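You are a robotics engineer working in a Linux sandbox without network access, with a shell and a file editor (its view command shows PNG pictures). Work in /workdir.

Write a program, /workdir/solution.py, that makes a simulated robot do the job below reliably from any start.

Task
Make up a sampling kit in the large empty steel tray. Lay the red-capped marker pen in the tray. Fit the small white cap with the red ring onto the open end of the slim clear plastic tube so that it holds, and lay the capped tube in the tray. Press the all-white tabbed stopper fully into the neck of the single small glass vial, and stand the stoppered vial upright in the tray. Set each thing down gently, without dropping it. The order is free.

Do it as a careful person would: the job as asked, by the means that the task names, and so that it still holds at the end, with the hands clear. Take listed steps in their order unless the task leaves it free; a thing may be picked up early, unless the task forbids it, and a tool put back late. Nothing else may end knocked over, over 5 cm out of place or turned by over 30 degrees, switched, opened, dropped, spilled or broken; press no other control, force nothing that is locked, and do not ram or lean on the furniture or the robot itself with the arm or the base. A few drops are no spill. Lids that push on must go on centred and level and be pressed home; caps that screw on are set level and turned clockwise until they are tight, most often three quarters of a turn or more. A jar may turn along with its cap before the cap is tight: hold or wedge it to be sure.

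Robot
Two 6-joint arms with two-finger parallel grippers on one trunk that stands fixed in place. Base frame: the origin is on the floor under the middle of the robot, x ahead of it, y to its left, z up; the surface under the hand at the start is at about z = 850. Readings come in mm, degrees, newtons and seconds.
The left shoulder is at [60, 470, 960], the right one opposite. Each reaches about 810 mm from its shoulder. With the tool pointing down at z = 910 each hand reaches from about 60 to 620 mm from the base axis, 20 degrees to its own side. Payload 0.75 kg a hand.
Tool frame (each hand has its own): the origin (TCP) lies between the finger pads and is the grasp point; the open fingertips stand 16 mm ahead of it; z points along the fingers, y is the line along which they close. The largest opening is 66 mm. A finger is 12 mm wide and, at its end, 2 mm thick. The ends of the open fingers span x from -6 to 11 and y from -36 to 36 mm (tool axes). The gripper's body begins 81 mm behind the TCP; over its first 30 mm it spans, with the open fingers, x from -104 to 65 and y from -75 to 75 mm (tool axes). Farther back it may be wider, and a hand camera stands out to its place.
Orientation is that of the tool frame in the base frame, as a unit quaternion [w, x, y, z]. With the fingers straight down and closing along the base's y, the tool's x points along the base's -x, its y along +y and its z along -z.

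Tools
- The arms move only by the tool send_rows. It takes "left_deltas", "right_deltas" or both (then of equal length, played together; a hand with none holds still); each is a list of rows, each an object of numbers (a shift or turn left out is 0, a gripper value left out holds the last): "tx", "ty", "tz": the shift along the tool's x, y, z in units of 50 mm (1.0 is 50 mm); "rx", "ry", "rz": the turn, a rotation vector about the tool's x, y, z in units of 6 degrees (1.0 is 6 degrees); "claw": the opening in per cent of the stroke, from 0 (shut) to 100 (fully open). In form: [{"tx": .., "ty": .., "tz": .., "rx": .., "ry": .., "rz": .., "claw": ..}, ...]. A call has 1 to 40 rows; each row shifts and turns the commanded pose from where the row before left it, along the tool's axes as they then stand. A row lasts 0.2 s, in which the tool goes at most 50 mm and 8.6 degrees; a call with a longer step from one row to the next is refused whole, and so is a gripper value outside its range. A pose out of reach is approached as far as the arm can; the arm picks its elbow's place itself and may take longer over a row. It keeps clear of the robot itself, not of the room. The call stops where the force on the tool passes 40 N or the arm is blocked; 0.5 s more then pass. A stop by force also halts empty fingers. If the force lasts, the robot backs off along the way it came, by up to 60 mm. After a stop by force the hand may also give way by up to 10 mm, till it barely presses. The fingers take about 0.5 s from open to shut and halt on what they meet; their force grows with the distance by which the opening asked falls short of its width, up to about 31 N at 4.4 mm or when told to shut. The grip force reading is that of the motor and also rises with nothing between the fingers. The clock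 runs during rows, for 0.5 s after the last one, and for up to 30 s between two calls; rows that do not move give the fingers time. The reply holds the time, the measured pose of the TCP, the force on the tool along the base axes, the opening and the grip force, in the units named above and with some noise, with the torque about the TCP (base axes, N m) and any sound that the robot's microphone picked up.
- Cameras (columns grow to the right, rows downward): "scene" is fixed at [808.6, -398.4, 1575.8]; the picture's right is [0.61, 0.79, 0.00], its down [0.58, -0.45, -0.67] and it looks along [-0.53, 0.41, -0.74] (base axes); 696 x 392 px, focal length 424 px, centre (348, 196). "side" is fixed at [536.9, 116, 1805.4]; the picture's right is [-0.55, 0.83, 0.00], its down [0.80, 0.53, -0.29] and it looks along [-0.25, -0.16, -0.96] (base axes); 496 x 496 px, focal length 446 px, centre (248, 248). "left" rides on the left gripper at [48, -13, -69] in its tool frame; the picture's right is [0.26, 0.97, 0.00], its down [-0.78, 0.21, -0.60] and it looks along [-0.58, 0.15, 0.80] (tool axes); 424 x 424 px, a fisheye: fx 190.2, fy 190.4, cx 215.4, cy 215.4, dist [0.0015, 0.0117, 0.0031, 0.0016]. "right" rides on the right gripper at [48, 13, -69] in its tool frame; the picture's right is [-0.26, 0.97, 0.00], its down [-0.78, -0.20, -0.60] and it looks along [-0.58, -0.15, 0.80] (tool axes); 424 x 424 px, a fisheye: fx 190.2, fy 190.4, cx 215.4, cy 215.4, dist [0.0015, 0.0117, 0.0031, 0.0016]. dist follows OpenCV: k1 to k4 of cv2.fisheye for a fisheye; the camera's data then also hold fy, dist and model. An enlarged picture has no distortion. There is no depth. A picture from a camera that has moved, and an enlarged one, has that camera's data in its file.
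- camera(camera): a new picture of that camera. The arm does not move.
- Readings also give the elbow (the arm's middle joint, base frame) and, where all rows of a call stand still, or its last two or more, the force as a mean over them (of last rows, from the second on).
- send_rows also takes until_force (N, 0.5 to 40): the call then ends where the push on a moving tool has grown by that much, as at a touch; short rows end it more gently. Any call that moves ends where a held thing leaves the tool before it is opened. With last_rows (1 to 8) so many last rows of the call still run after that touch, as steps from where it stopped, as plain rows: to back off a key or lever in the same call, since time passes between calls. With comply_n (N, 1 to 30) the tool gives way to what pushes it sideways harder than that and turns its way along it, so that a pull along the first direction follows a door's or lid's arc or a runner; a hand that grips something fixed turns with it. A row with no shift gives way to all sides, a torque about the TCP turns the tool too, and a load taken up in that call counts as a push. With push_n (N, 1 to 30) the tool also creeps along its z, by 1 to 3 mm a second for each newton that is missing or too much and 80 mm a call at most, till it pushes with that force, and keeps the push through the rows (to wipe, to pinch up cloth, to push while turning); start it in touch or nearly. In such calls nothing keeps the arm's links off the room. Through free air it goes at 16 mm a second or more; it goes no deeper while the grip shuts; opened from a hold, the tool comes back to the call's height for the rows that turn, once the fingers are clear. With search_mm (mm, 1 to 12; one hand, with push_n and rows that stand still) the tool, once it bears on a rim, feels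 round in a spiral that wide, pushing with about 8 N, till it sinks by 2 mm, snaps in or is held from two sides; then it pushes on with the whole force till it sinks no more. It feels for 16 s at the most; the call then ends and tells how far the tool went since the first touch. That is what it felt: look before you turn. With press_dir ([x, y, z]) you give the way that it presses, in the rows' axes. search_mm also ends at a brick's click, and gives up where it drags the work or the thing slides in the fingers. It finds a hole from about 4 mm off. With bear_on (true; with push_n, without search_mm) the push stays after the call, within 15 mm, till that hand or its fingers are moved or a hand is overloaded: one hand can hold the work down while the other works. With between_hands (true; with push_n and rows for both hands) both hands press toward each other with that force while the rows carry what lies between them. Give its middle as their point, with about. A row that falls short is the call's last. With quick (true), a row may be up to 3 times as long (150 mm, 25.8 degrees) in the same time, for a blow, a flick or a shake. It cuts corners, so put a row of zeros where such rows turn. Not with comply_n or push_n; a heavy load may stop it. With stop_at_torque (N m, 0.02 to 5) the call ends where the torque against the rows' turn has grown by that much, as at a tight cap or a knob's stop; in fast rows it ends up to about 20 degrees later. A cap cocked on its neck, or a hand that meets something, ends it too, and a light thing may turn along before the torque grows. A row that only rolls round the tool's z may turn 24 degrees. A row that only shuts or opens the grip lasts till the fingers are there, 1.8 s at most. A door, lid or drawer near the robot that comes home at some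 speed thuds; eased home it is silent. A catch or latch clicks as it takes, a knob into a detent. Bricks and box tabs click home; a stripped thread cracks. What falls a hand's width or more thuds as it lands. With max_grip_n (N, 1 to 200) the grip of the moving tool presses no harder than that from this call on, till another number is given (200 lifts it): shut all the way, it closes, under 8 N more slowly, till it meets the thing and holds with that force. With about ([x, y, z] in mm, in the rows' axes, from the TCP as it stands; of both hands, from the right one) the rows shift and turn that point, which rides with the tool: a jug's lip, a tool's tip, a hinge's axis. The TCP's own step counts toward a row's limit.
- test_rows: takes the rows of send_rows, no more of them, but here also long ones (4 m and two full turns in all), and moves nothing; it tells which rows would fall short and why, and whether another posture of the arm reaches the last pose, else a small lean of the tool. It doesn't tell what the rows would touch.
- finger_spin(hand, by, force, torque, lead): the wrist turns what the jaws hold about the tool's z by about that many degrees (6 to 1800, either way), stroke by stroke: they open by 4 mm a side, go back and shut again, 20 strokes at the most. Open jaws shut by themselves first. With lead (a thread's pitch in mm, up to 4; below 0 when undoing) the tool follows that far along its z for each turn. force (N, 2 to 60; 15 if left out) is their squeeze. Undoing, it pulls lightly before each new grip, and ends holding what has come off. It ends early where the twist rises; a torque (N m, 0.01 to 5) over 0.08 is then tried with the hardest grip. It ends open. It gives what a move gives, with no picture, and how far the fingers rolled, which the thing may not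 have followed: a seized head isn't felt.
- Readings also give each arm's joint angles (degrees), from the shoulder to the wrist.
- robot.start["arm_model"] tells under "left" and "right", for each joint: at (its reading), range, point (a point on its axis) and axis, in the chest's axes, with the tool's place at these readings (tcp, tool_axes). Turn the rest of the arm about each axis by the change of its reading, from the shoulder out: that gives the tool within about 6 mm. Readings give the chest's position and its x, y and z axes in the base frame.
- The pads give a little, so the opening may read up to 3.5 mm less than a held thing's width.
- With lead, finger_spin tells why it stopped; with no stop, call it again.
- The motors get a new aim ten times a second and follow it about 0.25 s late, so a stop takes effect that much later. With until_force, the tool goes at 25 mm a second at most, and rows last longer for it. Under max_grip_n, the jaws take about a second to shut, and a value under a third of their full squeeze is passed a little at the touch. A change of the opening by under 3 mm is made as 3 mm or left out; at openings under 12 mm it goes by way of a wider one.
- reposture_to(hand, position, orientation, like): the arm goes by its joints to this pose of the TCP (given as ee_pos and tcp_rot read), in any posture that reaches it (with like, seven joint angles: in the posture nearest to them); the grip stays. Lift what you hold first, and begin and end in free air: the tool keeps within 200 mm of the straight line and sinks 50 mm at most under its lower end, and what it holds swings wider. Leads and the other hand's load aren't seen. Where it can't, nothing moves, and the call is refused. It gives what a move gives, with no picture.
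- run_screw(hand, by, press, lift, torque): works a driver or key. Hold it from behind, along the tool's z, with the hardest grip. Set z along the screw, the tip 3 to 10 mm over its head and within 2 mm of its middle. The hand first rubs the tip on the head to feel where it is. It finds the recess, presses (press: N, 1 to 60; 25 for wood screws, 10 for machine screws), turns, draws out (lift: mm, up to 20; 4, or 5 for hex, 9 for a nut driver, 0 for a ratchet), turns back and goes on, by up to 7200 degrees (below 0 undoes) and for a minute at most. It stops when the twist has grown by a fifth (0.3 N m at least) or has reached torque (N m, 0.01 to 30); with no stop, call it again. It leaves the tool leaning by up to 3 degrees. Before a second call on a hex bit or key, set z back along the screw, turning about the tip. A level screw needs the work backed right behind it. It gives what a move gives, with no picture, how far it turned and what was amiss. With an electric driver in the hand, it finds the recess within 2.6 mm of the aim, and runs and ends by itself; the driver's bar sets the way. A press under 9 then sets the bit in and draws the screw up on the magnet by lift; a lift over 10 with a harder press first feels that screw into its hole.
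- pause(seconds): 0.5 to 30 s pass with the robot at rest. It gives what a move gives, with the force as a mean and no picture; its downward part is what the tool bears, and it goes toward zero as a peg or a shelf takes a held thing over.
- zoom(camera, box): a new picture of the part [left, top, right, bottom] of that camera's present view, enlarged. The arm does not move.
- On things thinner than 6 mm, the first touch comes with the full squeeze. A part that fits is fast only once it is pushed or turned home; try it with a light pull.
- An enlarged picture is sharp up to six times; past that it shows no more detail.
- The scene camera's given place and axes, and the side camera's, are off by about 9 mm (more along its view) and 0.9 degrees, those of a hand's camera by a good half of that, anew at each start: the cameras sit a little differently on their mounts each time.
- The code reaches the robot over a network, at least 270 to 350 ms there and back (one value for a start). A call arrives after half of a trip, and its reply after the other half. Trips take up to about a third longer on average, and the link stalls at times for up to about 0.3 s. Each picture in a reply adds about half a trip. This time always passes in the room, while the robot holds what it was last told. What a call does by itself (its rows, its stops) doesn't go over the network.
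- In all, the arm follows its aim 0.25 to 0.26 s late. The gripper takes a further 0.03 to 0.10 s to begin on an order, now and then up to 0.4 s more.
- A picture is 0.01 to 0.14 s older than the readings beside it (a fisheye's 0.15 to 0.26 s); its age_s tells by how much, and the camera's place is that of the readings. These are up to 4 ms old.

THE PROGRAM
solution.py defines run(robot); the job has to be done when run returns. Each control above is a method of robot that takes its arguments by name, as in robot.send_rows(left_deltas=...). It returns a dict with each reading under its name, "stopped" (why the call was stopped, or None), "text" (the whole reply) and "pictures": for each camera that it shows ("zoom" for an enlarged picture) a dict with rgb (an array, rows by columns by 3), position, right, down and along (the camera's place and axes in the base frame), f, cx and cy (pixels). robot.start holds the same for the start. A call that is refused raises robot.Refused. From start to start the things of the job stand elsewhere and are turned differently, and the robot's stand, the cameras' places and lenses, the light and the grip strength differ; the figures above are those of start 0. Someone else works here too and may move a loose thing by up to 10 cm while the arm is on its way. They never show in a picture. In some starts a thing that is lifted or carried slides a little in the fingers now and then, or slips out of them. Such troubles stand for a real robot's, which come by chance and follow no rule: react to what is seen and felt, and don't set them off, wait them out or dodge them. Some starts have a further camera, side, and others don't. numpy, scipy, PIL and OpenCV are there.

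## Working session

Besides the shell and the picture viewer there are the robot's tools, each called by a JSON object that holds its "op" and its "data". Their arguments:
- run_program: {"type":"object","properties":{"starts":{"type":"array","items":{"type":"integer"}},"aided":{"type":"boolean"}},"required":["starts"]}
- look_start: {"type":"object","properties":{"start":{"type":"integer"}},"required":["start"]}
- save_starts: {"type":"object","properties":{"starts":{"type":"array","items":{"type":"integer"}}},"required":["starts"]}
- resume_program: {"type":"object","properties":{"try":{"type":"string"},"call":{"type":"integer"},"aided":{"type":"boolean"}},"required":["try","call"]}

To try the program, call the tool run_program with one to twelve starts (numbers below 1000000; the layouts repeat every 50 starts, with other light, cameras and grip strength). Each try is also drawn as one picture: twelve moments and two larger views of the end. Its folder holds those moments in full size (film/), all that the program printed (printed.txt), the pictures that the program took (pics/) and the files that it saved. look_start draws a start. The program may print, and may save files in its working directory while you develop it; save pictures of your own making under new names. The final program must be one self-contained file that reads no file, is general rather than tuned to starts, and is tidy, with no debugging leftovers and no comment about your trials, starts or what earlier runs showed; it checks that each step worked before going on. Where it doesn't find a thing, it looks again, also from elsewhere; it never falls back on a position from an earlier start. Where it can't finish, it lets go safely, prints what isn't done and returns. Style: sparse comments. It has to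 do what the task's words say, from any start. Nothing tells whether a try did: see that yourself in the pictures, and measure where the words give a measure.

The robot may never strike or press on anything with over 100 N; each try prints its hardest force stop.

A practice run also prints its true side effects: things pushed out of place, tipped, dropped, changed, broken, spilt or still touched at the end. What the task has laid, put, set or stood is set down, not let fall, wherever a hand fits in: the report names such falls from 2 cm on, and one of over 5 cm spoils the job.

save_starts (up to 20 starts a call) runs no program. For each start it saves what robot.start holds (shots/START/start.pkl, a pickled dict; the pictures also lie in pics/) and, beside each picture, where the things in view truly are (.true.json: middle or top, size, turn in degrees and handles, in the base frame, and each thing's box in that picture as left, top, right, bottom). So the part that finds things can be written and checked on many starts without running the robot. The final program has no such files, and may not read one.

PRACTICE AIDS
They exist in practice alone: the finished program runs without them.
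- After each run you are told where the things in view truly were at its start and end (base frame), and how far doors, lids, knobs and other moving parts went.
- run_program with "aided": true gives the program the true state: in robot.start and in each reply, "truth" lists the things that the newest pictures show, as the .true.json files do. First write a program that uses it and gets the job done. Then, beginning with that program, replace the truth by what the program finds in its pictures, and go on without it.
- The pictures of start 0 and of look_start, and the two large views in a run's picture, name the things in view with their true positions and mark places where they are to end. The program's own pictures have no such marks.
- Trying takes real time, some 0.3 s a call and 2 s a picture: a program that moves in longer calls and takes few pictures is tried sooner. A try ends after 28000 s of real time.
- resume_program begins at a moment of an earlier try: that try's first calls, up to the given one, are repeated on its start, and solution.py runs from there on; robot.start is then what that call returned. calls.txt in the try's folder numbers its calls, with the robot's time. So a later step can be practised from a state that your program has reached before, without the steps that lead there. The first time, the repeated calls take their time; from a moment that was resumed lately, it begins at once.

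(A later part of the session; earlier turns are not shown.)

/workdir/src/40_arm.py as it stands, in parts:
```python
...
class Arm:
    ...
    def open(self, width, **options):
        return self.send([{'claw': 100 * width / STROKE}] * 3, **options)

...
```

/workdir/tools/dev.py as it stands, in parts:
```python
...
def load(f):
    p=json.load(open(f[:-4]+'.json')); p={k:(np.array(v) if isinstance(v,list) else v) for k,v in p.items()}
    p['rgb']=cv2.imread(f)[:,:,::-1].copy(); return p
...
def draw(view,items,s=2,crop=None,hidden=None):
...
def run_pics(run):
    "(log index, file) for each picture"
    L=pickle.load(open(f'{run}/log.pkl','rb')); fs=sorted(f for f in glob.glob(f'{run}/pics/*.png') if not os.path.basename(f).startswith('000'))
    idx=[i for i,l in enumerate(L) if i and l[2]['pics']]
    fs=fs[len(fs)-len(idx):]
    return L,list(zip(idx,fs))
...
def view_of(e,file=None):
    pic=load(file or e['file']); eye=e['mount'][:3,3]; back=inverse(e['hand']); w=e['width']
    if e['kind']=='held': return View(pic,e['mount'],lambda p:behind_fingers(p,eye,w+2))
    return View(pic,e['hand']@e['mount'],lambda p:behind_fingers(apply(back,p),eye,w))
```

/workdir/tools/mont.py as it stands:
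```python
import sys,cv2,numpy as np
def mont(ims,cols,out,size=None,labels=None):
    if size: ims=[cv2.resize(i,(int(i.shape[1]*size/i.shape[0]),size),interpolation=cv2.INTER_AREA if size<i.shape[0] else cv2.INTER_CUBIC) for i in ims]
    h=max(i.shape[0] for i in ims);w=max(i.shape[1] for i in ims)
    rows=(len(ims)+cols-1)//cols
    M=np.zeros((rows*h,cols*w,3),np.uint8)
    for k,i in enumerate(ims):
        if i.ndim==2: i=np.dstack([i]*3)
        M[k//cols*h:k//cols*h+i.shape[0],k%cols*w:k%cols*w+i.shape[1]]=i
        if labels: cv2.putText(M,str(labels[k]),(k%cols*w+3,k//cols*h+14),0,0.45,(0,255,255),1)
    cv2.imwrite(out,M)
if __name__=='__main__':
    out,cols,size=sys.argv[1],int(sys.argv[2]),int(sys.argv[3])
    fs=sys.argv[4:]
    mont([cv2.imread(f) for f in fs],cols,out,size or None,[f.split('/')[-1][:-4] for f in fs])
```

```bash
cd /workdir; python3 tools/d.py 033_start10 033_start15 033_start17 033_start18 033_start19 033_start20 | cut -c1-200; echo; awk '/put the stopper/{f=1} f' runs/033_start16/diag.txt | sed 's/  */ /g' | cut -c1-170 | head -48
```

```text
== 033_start10
#45 t154 cal True 14 max 2.3
#79 t263 ['lay the marker in th #120 t352 ['cap the tube'] #147 t421 meeting left [291.12 -65.48 954. ] tilt 75 cam down [ -87. 55. 63. 82. 75. -115.] [59. 33. 63. 2. 83. 13.]
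#200 sink r 6 left -1.1 n 18
#213 t556 SOUND snap
#228 sink r 22 left -2.1 n 28
#232 t593 ['lay the tube in the  #261 t652 ['put the stopper in t #299 sink r 6 left 0.2 n 18
#301 t733 ['press the stopper ho #327 sink r 12 left 7.2 n 19
#328 t783 ['stand the vial in th #371 t872 [] #392 t938 end; cpu 133
== 033_start15
#51 t189 cal True 14 max 5.8
#82 t316 look r tube (48) 0.39 moved [-1.9 8.4 -3.2] err [ 289.8 -419.4 -2.5] tilt 89.0/89
#83 t316 look r tube (rec:.30:.26) 0.30 moved [-1.8 -0.4 2.2] err [ 288. -419.7 -0.4] tilt 89.0/89
#87 t326 look r tube (48) 0.41 moved [-55.1 35. 1.3] err [ 260.9 -400.5 1.9] tilt 89.0/89
#88 t326 look r tube (rec:.40:.35) 0.40 moved [ 0.7 0.1 -0.9] err [ 261.6 -400.2 1. ] tilt 89.0/89
#94 t343 ['lay the marker in th #141 t447 ['cap the tube'] #167 t516 meeting left [302.54 -89.84 954. ] tilt 74 cam down [-48. 53. 66. -86. 64. 118.] [ 58. 30. 69. -1. 80. -53.]
#218 sink r 6 left 0.0 n 15
#230 t647 SOUND snap
#245 sink r 22 left -0.9 n 27
#249 t689 ['lay the tube in the  #322 t848 ['put the stopper in t #362 sink r 6 left 3.5 n 18
#388 sink r 6 left 4.4 n 19
#414 sink r 6 left -1.7 n 19
#416 t1032 ['press the stopper ho #442 sink r 12 left 6.0 n 19
#443 t1083 ['stand the vial in th #490 t1187 [] #511 t1253 end; cpu 179
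== 033_start17
#47 t168 cal True 14 max 1.6
#78 t276 look r tube (48) 0.53 moved [70.7 34. -1.6] err [-171.1 -280.9 -1. ] tilt 89.1/89
#79 t276 look r tube (rec:.46:.33) 0.46 moved [-8.6 -2. 5.6] err [-180.1 -283. 4.6] tilt 89.3/89
#82 t286 look r tube (48) 0.42 moved [ 44.5 -41.8 -1.2] err [ 283.8 -393.5 -0.6] tilt 89.0/89
#83 t286 look r tube (rec:.31:.32) 0.31 moved [-0. 0. -0.1] err [ 283.7 -393.5 -0.7] tilt 89.0/89
#86 t294 look r tube (48) 0.48 moved [ 59.7 -42.6 0.9] err [ 350.7 -396.5 1.5] tilt 88.6/89
#87 t294 look r tube (rec:.35:.34) 0.35 moved [-1.6 -1.4 -0.7] err [ 349.1 -397.8 0.8] tilt 88.9/89
#98 t327 look r tube (48) 0.56 moved [68.1 22.7 -0.6] err [-171.7 -295.5 -0. ] tilt 89.1/89
#99 t327 look r tube (rec:.42:.32) 0.42 moved [ 0.1 -0.2 0.2] err [-171.5 -295.7 0.2] tilt 89.0/89
#102 t337 look r tube (48) 0.45 moved [ 45.8 -40. 4.6] err [ 285. -391.5 5.2] tilt 88.7/89
#103 t337 look r tube (rec:.37:.31) 0.37 moved [-2. 0.4 1.2] err [ 282.9 -391. 6.4] tilt 88.7/89
#106 t345 look r tube (48) 0.47 moved [ 60.9 -42.6 0.8] err [ 351.9 -396.5 1.4] tilt 88.8/89
#107 t345 look r tube (rec:.38:.31) 0.38 moved [ 8.2 -2.2 -2.3] err [ 360.1 -398.5 -0.8] tilt 89.2/89
#122 t380 ['lay the marker in th #213 t576 ['cap the tube'] #239 t635 meeting left [303.53 -73.5 954. ] tilt 74 cam down [ -85. 56. 62. 82. 72. -111.] [58. 33. 63. 1. 83. 19.]
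#295 sink r 6 left 0.2 n 20
#306 t773 SOUND snap
#317 sink r 22 left 3.4 n 22
#321 t803 ['lay the tube in the  #398 t974 ['put the stopper in t #435 sink r 6 left -0.3 n 15
#437 t1048 ['press the stopper ho #462 sink r 12 left 6.6 n 17
#463 t1096 ['stand the vial in th #501 t1170 [] #519 t1215 end; cpu 195
== 033_start18
#4 t2 fingers right 0.70 [ 2.42 -1.8 -5.33]
#54 t200 cal True 14 max 6.6
#91 t311 ['lay the marker in th #137 t407 ['cap the tube'] #164 t474 meeting left [316.57 -74.29 954. ] tilt 74 cam down [ -84. 56. 62. 83. 68. -115.] [58. 34. 62. -2. 81. 20.]
#214 sink r 6 left 0.2 n 17
#226 t603 SOUND snap
#237 sink r 22 left 3.6 n 23
#241 t634 ['lay the tube in the  #312 t792 ['put the stopper in t #344 sink r 6 left 0.2 n 12
#346 t859 ['press the stopper ho #367 sink r 12 left 6.8 n 13
#368 t902 ['stand the vial in th #410 t988 [] #431 t1052 end; cpu 144
== 033_start19
#3 t2 fingers left 0.73 [ 2.24 -4.76 6.39]
#54 t196 cal True 14 max 2.2
#88 t318 look r tube (48) 0.44 moved [28.2 4.4 1. ] err [ 355.6 -402.7 1.6] tilt 88.9/89
#89 t318 look r tube (rec:.33:.29) 0.33 moved [ 0.9 0.2 -1.5] err [ 356.5 -402.5 0.2] tilt 89.0/89
#92 t326 look r tube (48) 0.36 moved [19.8 4.9 4.4] err [ 305.3 -398.2 5. ] tilt 88.9/89
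#93 t326 look r tube (rec:.27:.20) 0.27 moved [-0.4 -2.5 -1.7] err [ 304.8 -400.9 3.3] tilt 89.1/89
#99 t342 ['lay the marker in th #152 t477 look r tray (96) 0.39 moved [-0.1 0.5 -0.5] err [-8.8 0.4 -0.7] tilt 0.1/0
#152 t477 TROUBLE the tray is not where it was
#254 t706 ['cap the tube'] #279 t767 meeting left [313.05 -83.94 954. ] tilt 74 cam down [ -84. 56. 61. 83. 66. -114.] [57. 33. 64. -2. 80. 18.]
#332 sink r 6 left -0.3 n 16
#341 t901 SOUND snap
#355 sink r 22 left 3.4 n 23
#359 t938 ['lay the tube in the  #431 t1099 ['put the stopper in t #467 sink r 6 left -0.1 n 17
#469 t1174 ['press the stopper ho #496 sink r 12 left 5.2 n 19
#497 t1228 ['stand the vial in th #576 t1392 [] #601 t1474 end; cpu 191
== 033_start20
#49 t180 cal True 14 max 1.5
#80 t300 look r tube (48) 0.47 moved [-12.3 -30. 5. ] err [ 288. -385.4 5.6] tilt 88.7/89
#81 t300 look r tube (rec:.37:.32) 0.37 moved [ 1.5 -0.3 -0.6] err [ 289.5 -385.7 5. ] tilt 89.0/89
#87 t316 ['lay the marker in th #176 t515 ['cap the tube'] #202 t574 meeting left [295.75 -96.88 954. ] tilt 74 cam down [ -84. 56. 60. 79. 69. -111.] [ 58. 28. 71. -3. 82. -61.]
#258 sink r 6 left 4.5 n 17
#286 sink r 6 left 4.8 n 21
#313 sink r 6 left 4.2 n 19
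#341 sink r 6 left 4.1 n 20
#370 sink r 6 left 4.1 n 22
#398 sink r 6 left 4.6 n 21
#425 sink r 6 left 0.2 n 20
#444 t1047 SOUND snap
#463 sink r 22 left 0.6 n 38
#467 t1094 ['lay the tube in the  #549 t1285 ['put the stopper in t #588 sink r 6 left -1.0 n 19
#590 t1367 ['press the stopper ho #628 sink r 12 left 5.0 n 28
#629 t1441 ['stand the vial in th #673 t1530 [] #698 t1609 end; cpu 190

#321 t804 STEP ['put the stopper in the vial']
#321 t804 CHECKPOINT 3
#321 t804 plan stopper 0.0 right [ 300. -225. 859.] tilt 0 -> [ 487. -229. 922.] tilt 0 True
#325 t814 look r stopper (10) 0.68 moved [ 0.2 0. -0.9] err [-0.6 0.9 -1.6] tilt 0.0/0
#327 t817 look r stopper (5) 0.59 moved [-0.2 0.1 0.4] err [-0.7 1. -1.2] tilt 0.0/0
#331 t824 held r stopper w17.8 far0.58 0.58 moved [-0.5 -0.5 0.5] [ 0.4 -1.4 0. ] err [-0.1 1.3 -1.9] tilt 1.3/0 
#331 t824 plan stopper 0.1 right False -> [ 487. -229. 923.] tilt 1 True
#335 t834 held r stopper w17.8 far0.64 0.64 moved [-0.4 -0.1 0.9] [0.3 1.3 0. ] err [-0.2 1.2 -3. ] tilt 1.4/2 
#336 t834 look r vial (10) 0.74 moved [-1.1 0.2 -0.1] err [-0.9 1.3 -2.3] tilt 0.6/0
#338 t839 held r stopper w17.8 far0.60 0.59 moved [-0.2 0. 0.1] [0.2 0.1 0. ] err [-0.3 1.9 -3.8] tilt 0.2/1 
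#339 t839 look r vial (4) 0.65 moved [-0.6 -0.4 2. ] err [-1.5 0.9 -0.3] tilt 0.2/0
#360 t880 sink r 6 left 2.8 n 21 miss [-0.28 -0.67] max 1.0 push 7.1 [ 8.1 5.3 18. ]
#362 t885 STEP ['press the stopper home']
#362 t885 CHECKPOINT 4
#365 t889 look r vial (8) 0.56 moved [ 2.7 0.3 -3.5] err [ 0.2 1.2 -3.8] tilt 0.5/0
#367 t898 look r vial (8) 0.44 moved [-0.9 -2.7 0.4] err [-0.7 -1.5 -3.4] tilt 0.2/0
#394 t957 STOP stopped in row 2 (right hand): the held thing left the tool; the commanded pose is now the measured one
#394 t957 sink r 12 left 11.8 n 23 miss [0.41 0.22] max 0.9 push 12.6 [ 5.1 3.3 21.6]
#398 t963 look r vial (8) 0.48 moved [-4.4 2.4 -0.2] err [-2. 1.9 -3.7] tilt 0.1/0
#401 t976 look r vial (8) 0.45 moved [ 1.7 -4.5 -2.3] err [-0.4 -2.6 -6. ] tilt 0.6/0
#424 t1026 sink r 12 left 14.4 n 18 miss [0.28 0.22] max 1.0 push 12.2 [ 0.7 0.2 20.9]
#425 t1029 STOP stopped in row 4 (right hand): the held thing left the tool; the commanded pose is now the measured one
#425 t1029 TROUBLE the right arm stopped: stopped in row 4 (right hand): the held thing left the tool; the commanded pose is now the measured one
#431 t1040 look r tray (96) 0.73 moved [ 0.9 -0.2 0.6] err [-1.7 0.6 -0.8] tilt 0.1/0
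#435 t1054 look l marker (48) 0.69 moved [ 0.8 0.2 -0.5] err [-0.1 0.5 -1.4] tilt 90.0/0
#436 t1054 look l marker (rec:.76) 0.76 moved [-1.1 -0.1 0.9] err [-1.2 0.4 -0.4] tilt 89.7/0
#441 t1070 look r vial (48) 0.59 moved [-0.5 4.3 7.3] err [1.1 1.7 1.3] tilt 0.3/0
#442 t1070 look r vial (rec:.65:.50) 0.65 moved [-0.9 -0.8 -4.4] err [ 0.2 0.9 -3.1] tilt 0.2/0
#442 t1070 JOINED vial False
#445 t1078 look r tube (48) 0.56 moved [-0. -0.3 1.5] err [-2.7 1.3 -0.8] tilt 88.8/89
#446 t1078 look r tube (rec:.47:.50) 0.50 moved [ 0.2 0.2 -0.4] err [-2.5 1.5 -1.2] tilt 88.8/89
#446 t1078 search stopper
#460 t1114 look l stopper (48) 0.50 moved [-4.2 4.4 3.8] err [-303. 335.5 -36.2] tilt 0.0/44
#461 t1114 look l stopper (rec:.34) 0.34 moved [ 0.7 4.4 -3.5] err [-302.3 339.9 -39.6] tilt 0.0/44
#467 t1133 look r stopper (48) 0.37 moved [113.7 -34.4 -1.2] err [ 267.5 -159.3 -42. ] tilt 73.1/44
#468 t1133 look r stopper (rec:.30) 0.30 moved [-4.2 2. 1.3] err [ 263.3 -157.2 -40.8] tilt 73.0/44
#473 t1148 look r stopper (48) 0.33 moved [ 68.8 -58.8 -0.3] err [ 172. -206.2 -40.3] tilt 0.1/44
#474 t1148 look r stopper (rec:.17) 0.17 moved [0.1 3. 0.2] err [ 172.1 -203.2 -40.1] tilt 0.0/44
#480 t1167 look l stopper (48) 0.45 moved [ -1. -19.8 -3.3] err [-299.1 314.6 -44.1] tilt 73.0/44
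#481 t1167 look l stopper (rec:.34) 0.34 moved [-0.6 -0.1 1.1] err [-299.7 314.4 -43. ] tilt 73.0/44
#486 t1178 look l stopper (48) 0.43 moved [ -2.4 -20.8 -3.2] err [-298.9 490.9 -44. ] tilt 73.0/44
#487 t1178 look l stopper (rec:.33) 0.33 moved [-1.5 -5.7 2.5] err [-300.4 485.2 -41.5] tilt 73.0/44
#504 t1220 look r stopper (48) 0.36 moved [-12.5 -5.1 -3.5] err [ 60.9 -141.4 -43.5] tilt 0.0/44
#505 t1220 look r stopper (rec:.26) 0.26 moved [-1.1 5.3 3.9] err [ 59.8 -136.1 -39.6] tilt 0.0/44
#509 t1231 look r stopper (48) 0.43 moved [-15. 38.4 -0.4] err [-304.8 137.1 -41.2] tilt 73.0/44
#510 t1231 look r stopper (rec:.44) 0.44 moved [ 0.4 -1.4 -3. ] err [-304.4 135.8 -44.2] tilt 73.1/44
#514 t1243 look r stopper (48) 0.21 moved [-13.2 -8.6 -0.1] err [ 94.2 -115.2 -40.1] tilt 0.0/44
#515 t1243 look r stopper (rec:.27) 0.27 moved [-19.4 -7.6 -3.8] err [ 74.8 -122.8 -43.9] tilt 0.0/44
```

```bash
cd /workdir/tools; cat > t18.py <<'EOF'
from dev import *
run='../runs/033_start16'
L,P=run_pics(run); P=dict(P)
X=[e for e in pickle.load(open(run+'/extra.pkl','rb')) if e['call'] in (335,338,339,365,367,398) and e['kind'] in('look','held')]
ims=[]
for e in X:
    e['file']=P[e['call']]; v=view_of(e); S=globals()[e['shape']]
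    ims.append(cv2.resize(draw(v,[(S,e['place'])],s=1.6),(660,660)))
cv2.imwrite('../v/a.png',np.vstack([np.hstack(ims[i:i+3]) for i in range(0,len(ims),3)]))
S=[s for s in pickle.load(open(run+'/extra.pkl','rb')) if s['kind']=='sink' and 339<s['call']<361]
print(np.array([[*s['miss'],s['push'],*s['force']] for s in S]).T.round(1))
for i in range(340,364):
    T={t['name']:t for t in L[i][2].get('truth') or []}
    if T: print(i,[(n[:8],t['centre'],t['tilt']) for n,t in T.items() if 'stopper' in n or 'glass' in n])
EOF
python3 t18.py
```

```text
[[ -1.4  -1.   -0.9  -0.1   0.3   0.2   0.1  -0.5  -0.3  -0.2   0.4   0.2   1.    0.8   0.4   0.   -0.4  -0.4  -0.4  -0.3]
 [  1.3   0.7   0.4   0.5   0.6   0.3   0.1  -0.5  -0.6  -0.5   0.3  -0.1   0.   -0.1  -0.2  -0.5  -0.9  -0.9  -0.8  -0.7]
 [-10.2 -10.3 -10.2 -10.3 -10.4 -10.5 -10.5  -9.8  -9.4  -7.2  -5.   -4.3  -3.2  -3.2  -3.3  -3.2  -3.2  -3.1  -3.   -2.8]
 [  0.    0.    0.    0.    0.    0.    0.    0.    0.6   0.    0.    1.3   0.    0.7   1.8   3.2   4.3   4.7   5.8   7.1]
 [ -4.7  -4.4  10.    0.5 -14.   -9.7  -6.8 -10.6   0.9   1.6  -0.7   3.   -6.1  -4.5  -4.3 -16.4 -10.1   1.2  -5.9   8.1]
 [ -2.7  -2.7   4.9   0.2  -8.4  -5.5  -4.   -6.3   0.3   1.4  -0.2   1.9  -3.2  -2.4  -2.5  -8.5  -5.6   1.3  -2.6   5.3]
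 [ -3.   -2.1   3.5   1.3  -3.6  -0.8   1.3  -0.2   4.6   5.8   4.2   6.2   4.8   6.8   7.7   4.6   7.4  14.1  10.9  18. ]]
340 [('white ta', [487.0, -231.0, 911.0], 1), ('empty gl', [487.0, -230.0, 872.0], 0)]
341 [('white ta', [487.0, -231.0, 911.0], 1), ('empty gl', [487.0, -230.0, 872.0], 0)]
342 [('white ta', [487.0, -231.0, 911.0], 1), ('empty gl', [487.0, -230.0, 872.0], 0)]
343 [('white ta', [486.0, -231.0, 911.0], 1), ('empty gl', [487.0, -230.0, 872.0], 0)]
344 [('white ta', [486.0, -231.0, 911.0], 1), ('empty gl', [487.0, -230.0, 872.0], 0)]
345 [('white ta', [486.0, -230.0, 912.0], 1), ('empty gl', [487.0, -230.0, 872.0], 0)]
346 [('white ta', [486.0, -230.0, 912.0], 1), ('empty gl', [487.0, -230.0, 872.0], 0)]
347 [('white ta', [486.0, -230.0, 911.0], 1), ('empty gl', [487.0, -230.0, 872.0], 0)]
348 [('white ta', [486.0, -230.0, 911.0], 1), ('empty gl', [487.0, -230.0, 872.0], 0)]
349 [('white ta', [486.0, -230.0, 908.0], 1), ('empty gl', [487.0, -230.0, 872.0], 0)]
350 [('white ta', [486.0, -230.0, 906.0], 1), ('empty gl', [487.0, -230.0, 872.0], 0)]
351 [('white ta', [486.0, -230.0, 905.0], 1), ('empty gl', [487.0, -230.0, 872.0], 0)]
352 [('white ta', [485.0, -230.0, 905.0], 2), ('empty gl', [487.0, -230.0, 872.0], 1)]
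353 [('white ta', [485.0, -230.0, 905.0], 2), ('empty gl', [487.0, -230.0, 872.0], 1)]
354 [('white ta', [486.0, -230.0, 905.0], 1), ('empty gl', [487.0, -230.0, 872.0], 0)]
355 [('white ta', [486.0, -229.0, 905.0], 1), ('empty gl', [488.0, -230.0, 872.0], 1)]
356 [('white ta', [486.0, -229.0, 904.0], 2), ('empty gl', [488.0, -230.0, 872.0], 1)]
357 [('white ta', [486.0, -229.0, 904.0], 2), ('empty gl', [488.0, -229.0, 872.0], 1)]
358 [('white ta', [486.0, -229.0, 904.0], 2), ('empty gl', [488.0, -230.0, 872.0], 1)]
359 [('white ta', [486.0, -229.0, 904.0], 2), ('empty gl', [488.0, -230.0, 872.0], 2)]
360 [('white ta', [486.0, -230.0, 905.0], 3), ('empty gl', [488.0, -230.0, 872.0], 0)]
361 [('white ta', [492.0, -228.0, 901.0], 43), ('empty gl', [488.0, -230.0, 872.0], 0)]
362 [('white ta', [492.0, -228.0, 901.0], 43), ('empty gl', [488.0, -230.0, 872.0], 0)]
363 [('white ta', [492.0, -228.0, 901.0], 43), ('empty gl', [488.0, -230.0, 872.0], 0)]
```

View /workdir/v/a.png

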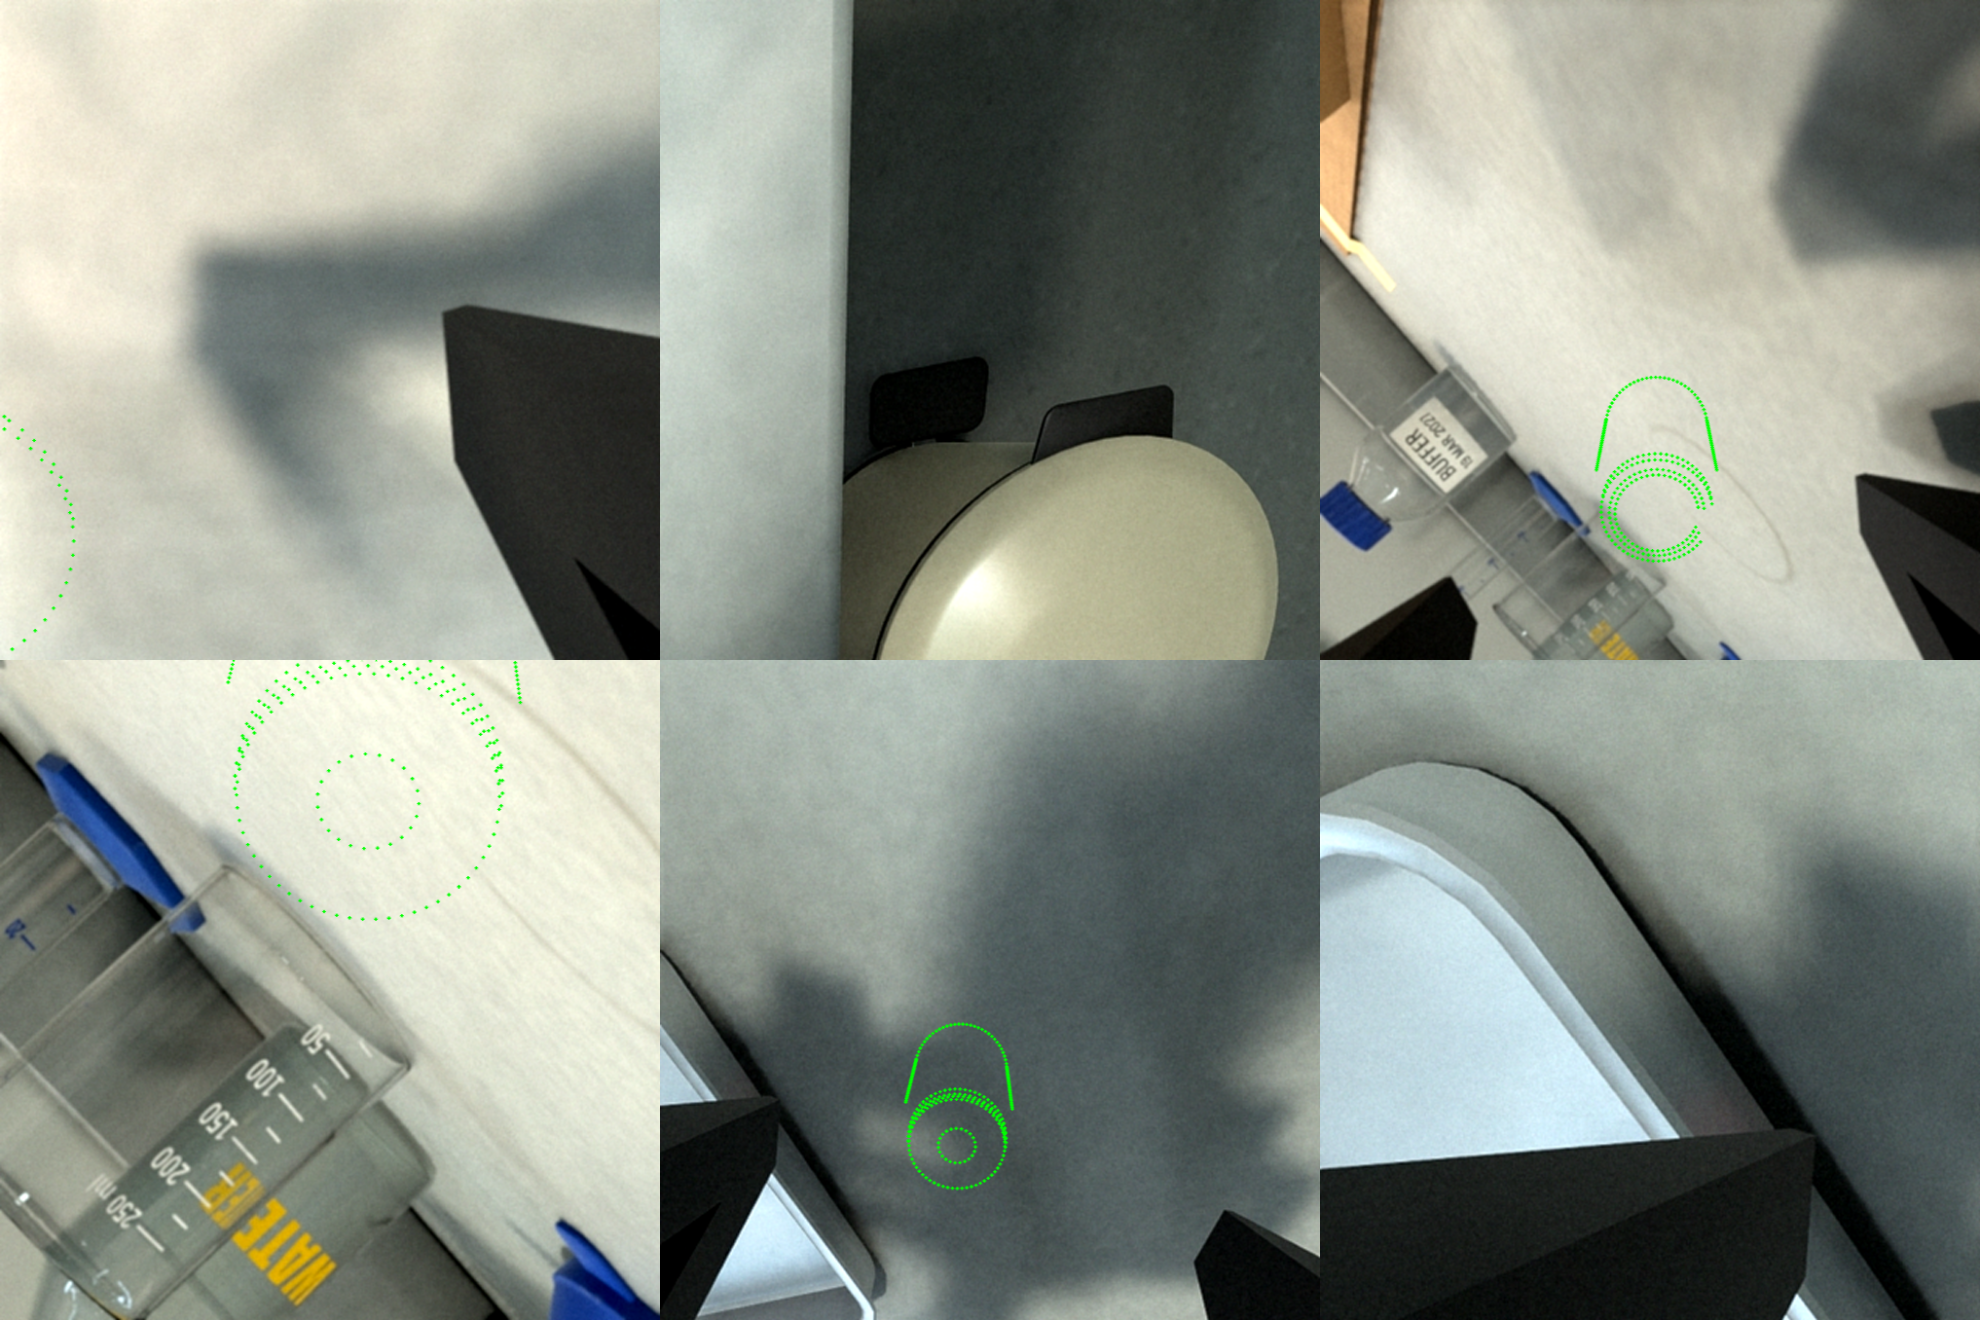

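```bash
cd /workdir; ls; wc -l src/*; cat src/80_job.py
```

```text
exp
pics
runs
shots
solution.py
src
start0
tools
v
   71 src/10_geometry.py
  290 src/20_vision.py
  105 src/30_shapes.py
  233 src/40_arm.py
   99 src/50_calibration.py
  119 src/60_things.py
  267 src/70_handling.py
  207 src/80_job.py
 1391 total


# The job.

NUDGES = (0, 0), (1.1, 0), (-1.1, 0), (0, 1.1), (0, -1.1), (2, 0), (-2, 0)


def near_mouth(holds):
    """Favours a level hand on the standing tube, close under its mouth."""
    return ((holds[:, 2, 3] + 23) / 8) ** 2 + ((holds[:, 2, 2] + 0.26) / 0.13) ** 2 - 3


def from_above(holds):
    return ((1 + holds[:, 2, 2]) / 0.1) ** 2


class Job(Bench):
    def stowed(self, thing):
        return (thing.set_down and thing.place is not None and self.over_tray(thing, thing.place, 0)
                and abs(thing.place[2, 2] - thing.rests[0][2, 2]) < 0.2)

    def stow(self, thing):
        places, costs = self.tray_places(thing)
        if thing is self.marker and not self.stowed(self.tube):
            extra = self.hindrance(thing, places, self.tube)
            costs += extra - extra.min()
        self.put(*self.fetch(thing, (places, costs), self.arms))

    def entries(self, arm, hand, host, mouth):
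        """Tries again and again to bring the part into the host's mouth, and yields each time that it is in."""
        def over(height):
            axes = (hand @ arm.held)[:3, :3]
            return pose(apply(host.place, mouth * UP) + height * UP,
                        turn_between(axes[:, 2], host.place[:3, 2]) @ axes) @ inverse(arm.held)

        arm.travel(over(25), 30)
        for nudge in NUDGES:
            for height, doubt in ((22, 10), (7, 4)):
                arm.reach(over(height), within=2.5, step=5)
                self.see_held(arm)
                self.confirm(arm, host, doubt)
            aim = apply(host.place, (mouth - 6.5) * UP) + yawed(heading(arm.hand[:3, 0])) @ [*nudge, 0]
            if arm.sink(arm.held[:3, 3], aim, 6) < 3:
                yield
            arm.reach(shifted(arm.hand, 12 * UP), step=4)
        raise Trouble(f'the {arm.load.name} does not go in')

    def access(self, arm, part, places, seat):
        """How awkward it is for the arm to fit the part to a host at each place."""
        hands = places[:, None, None] @ SPINS[:, None] @ along(seat) @ part.grips
        return (arm.effort(hands, part.width + GAP, part, self.tube, self.vial) + from_above(part.grips)).min((1, 2))

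    def stands(self, fitter):
        places, costs = self.bench_places(self.tube, resting(0, 0, -104))
        return places, costs + self.access(fitter, self.cap, places, CAP_SEAT)

    def meeting(self, holder, fitter):
        """Where to stand the tube, and the poses of both hands there."""
        places, costs = self.stands(fitter)
        stands = (places[:, None] @ SPINS).reshape(-1, 4, 4)
        costs = holder.effort(stands @ inverse(holder.held), self.tube.width) + costs.repeat(len(SPINS))
        options = []
        for k in costs.argsort()[:60]:
            hold, hands = stands[k] @ inverse(holder.held), stands[k] @ along(CAP_SEAT) @ SPINS @ inverse(fitter.held)
            fitter.beside = placed(hold, hand_balls(self.tube.width))
            efforts = fitter.effort(hands, self.cap.width + GAP)
            options.append((costs[k] + efforts.min(), stands[k], hold, hands[efforts.argmin()]))
        cost, *poses = min(options, key=lambda option: option[0])
        if not np.isfinite(cost):
            raise Trouble('the hands cannot meet')
        return poses

    def cap_tube(self):
        """One hand stands the tube on its tip, the other presses the cap in till it snaps."""
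        cap, tube = self.cap, self.tube
        roles = []
        for holder, fitter in (self.arms, self.arms[::-1]):
            places, costs = self.stands(fitter)
            seats = places @ along(CAP_SEAT), costs
            cost = self.plan(tube, (places, costs), [holder], near_mouth)[0] + self.plan(cap, seats, [fitter], from_above)[0]
            roles.append((cost, holder, fitter, seats))
        _, holder, fitter, seats = min(roles, key=lambda role: role[0])
        self.fetch(tube, self.stands(fitter), [holder], near_mouth, wait=True)
        self.fetch(cap, seats, [fitter], from_above)
        self.fetch(tube, self.stands(fitter), [holder], near_mouth)
        stand, hold, hand = self.meeting(holder, fitter)
        holder.travel(shifted(hold, 30 * UP), 30)
        self.lower(holder, stand)
        mouth = Thing('mouth', [MOUTH])
        mouth.place = holder.hand @ holder.held
        fitter.beside = np.vstack([placed(holder.hand, hand_balls(tube.width)), placed(mouth.place, TUBE.balls)])
        fitter.heard = ''
        for _ in self.entries(fitter, hand, mouth, 0):
            fitter.sink(fitter.held[:3, 3], apply(mouth.place, (CAP_SEAT - 6) * UP), 22)
            if 'snap' in fitter.heard:
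                break
        tube.joined = True
        self.release(fitter)
        self.part_hands()

    def vial_at_hand(self, limit):
        """The arm that gets at the vial's neck best. The vial is moved if even that is more awkward than the limit."""
        def access(places):
            return np.array([self.access(arm, self.stopper, places, STOPPER_SEAT) for arm in self.arms])

        vial = self.vial
        if not vial.upright or access(vial.place[None]).min() > limit:
            places, costs = self.bench_places(vial, vial.rests[0])
            self.put(*self.fetch(vial, (places, costs + 3 * access(places).min(0)), self.arms))
        return self.arms[access(vial.place[None]).argmin()]

    def stopper_vial(self):
        self.vial_at_hand(1)
        seats = (self.vial.place @ along(LIP + 20))[None], np.zeros(1)
        arm, hand = self.fetch(self.stopper, seats, self.arms, from_above)
        next(self.entries(arm, hand, self.vial, LIP))
        self.vial.joined = True
        self.release(arm)

    def press_stopper(self):
        """With a fingertip on either side of the tab."""
        def handiest(hands):
            return hands[arm.effort(hands, 11, vial).argmin()]

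        vial, arm = self.vial, self.vial_at_hand(2.5)
        self.clear_for(arm)
        hand = handiest(vial.place @ along(LIP) @ SPINS @ pose(axes=DOWN))
        for _ in range(3):
            arm.open(vial.width + GAP)
            for _ in range(2):
                arm.travel(shifted(hand, 28 * UP))
                seat = find_tab(self.confirm(arm, vial, 8), vial.place @ along(STOPPER_SEAT))
                hand = handiest(seat @ pose([-1, 0, 13.7], yawed([0, 180]) @ DOWN))
            arm.open(11)
            arm.reach(shifted(hand, 10 * UP), within=1.5, step=5)
            proud = arm.sink(np.zeros(3), hand[:3, 3] - 6 * UP, 12) - 6
            arm.reach(shifted(arm.hand, 30 * UP), step=6)
            if abs(proud) < 2.5:
                vial.pressed = True
                return
        raise Trouble('the stopper is not home')

    def part_hands(self):
        max(self.arms, key=lambda arm: arm.hand[2, 3]).park()
        for arm in self.arms:
            arm.beside = np.zeros((1, 4))

    def empty_hands(self):
        """Sets down what is still held, well away from the rest."""
        for arm in self.arms:
            arm.send([{}] * 2)
            if arm.load and arm.width < arm.load.width - 6:
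                arm.load = None
        if any(arm.load for arm in self.arms):
            self.part_hands()
        for arm in self.arms:
            if arm.load:
                self.put(*self.fetch(arm.load, self.bench_places(arm.load, arm.load.rests[0], (-340, 250), 130), [arm]))

    def let_go(self):
        """Lowers what is still held till it touches, and opens the fingers."""
        for arm in self.arms:
            if arm.load:
                arm.park()
                lowest = placed(arm.hand @ arm.held, arm.load.shape.balls) @ [0, 0, 1, -1]
                arm.reach(shifted(arm.hand, (BENCH + 10 - lowest.min()) * UP))
                if arm.sink(np.zeros(3), arm.hand[:3, 3] - 40 * UP, 5) > 1:
                    self.release(arm)

    def left_to_do(self):
        marker, tube, vial = self.marker, self.tube, self.vial
        steps = [('lay the marker in the tray', self.stowed(marker), lambda: self.stow(marker)),
                 ('cap the tube', tube.joined, self.cap_tube),
                 ('lay the tube in the tray', self.stowed(tube), lambda: self.stow(tube)),
                 ('put the stopper in the vial', vial.joined, self.stopper_vial),
                 ('press the stopper home', vial.pressed, self.press_stopper),
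                 ('stand the vial in the tray', self.stowed(vial), lambda: self.stow(vial))]
        return {name: action for name, done, action in steps if not done}

    def work(self):
        self.empty_hands()
        if not self.calibrated:
            self.calibrate()
        self.survey()
        for _ in range(12):
            if not (steps := self.left_to_do()):
                return [arm.park() for arm in self.arms]
            next(iter(steps.values()))()
            if not self.left_to_do():
                self.survey()
        raise Trouble('the steps do not hold')


def run(robot):
    job = Job(robot)
    for _ in range(8):
        try:
            job.work()
            return print('The kit is made up.')
        except (Trouble, robot.Refused) as trouble:
            print(f'Starting over: {trouble}.')
            say('TROUBLE',trouble)
    try:
        job.let_go()
    except (Trouble, robot.Refused) as trouble:
        print(f'Could not let go: {trouble}.')
    print('Not done:', '; '.join(job.left_to_do()) or 'the last check')
```

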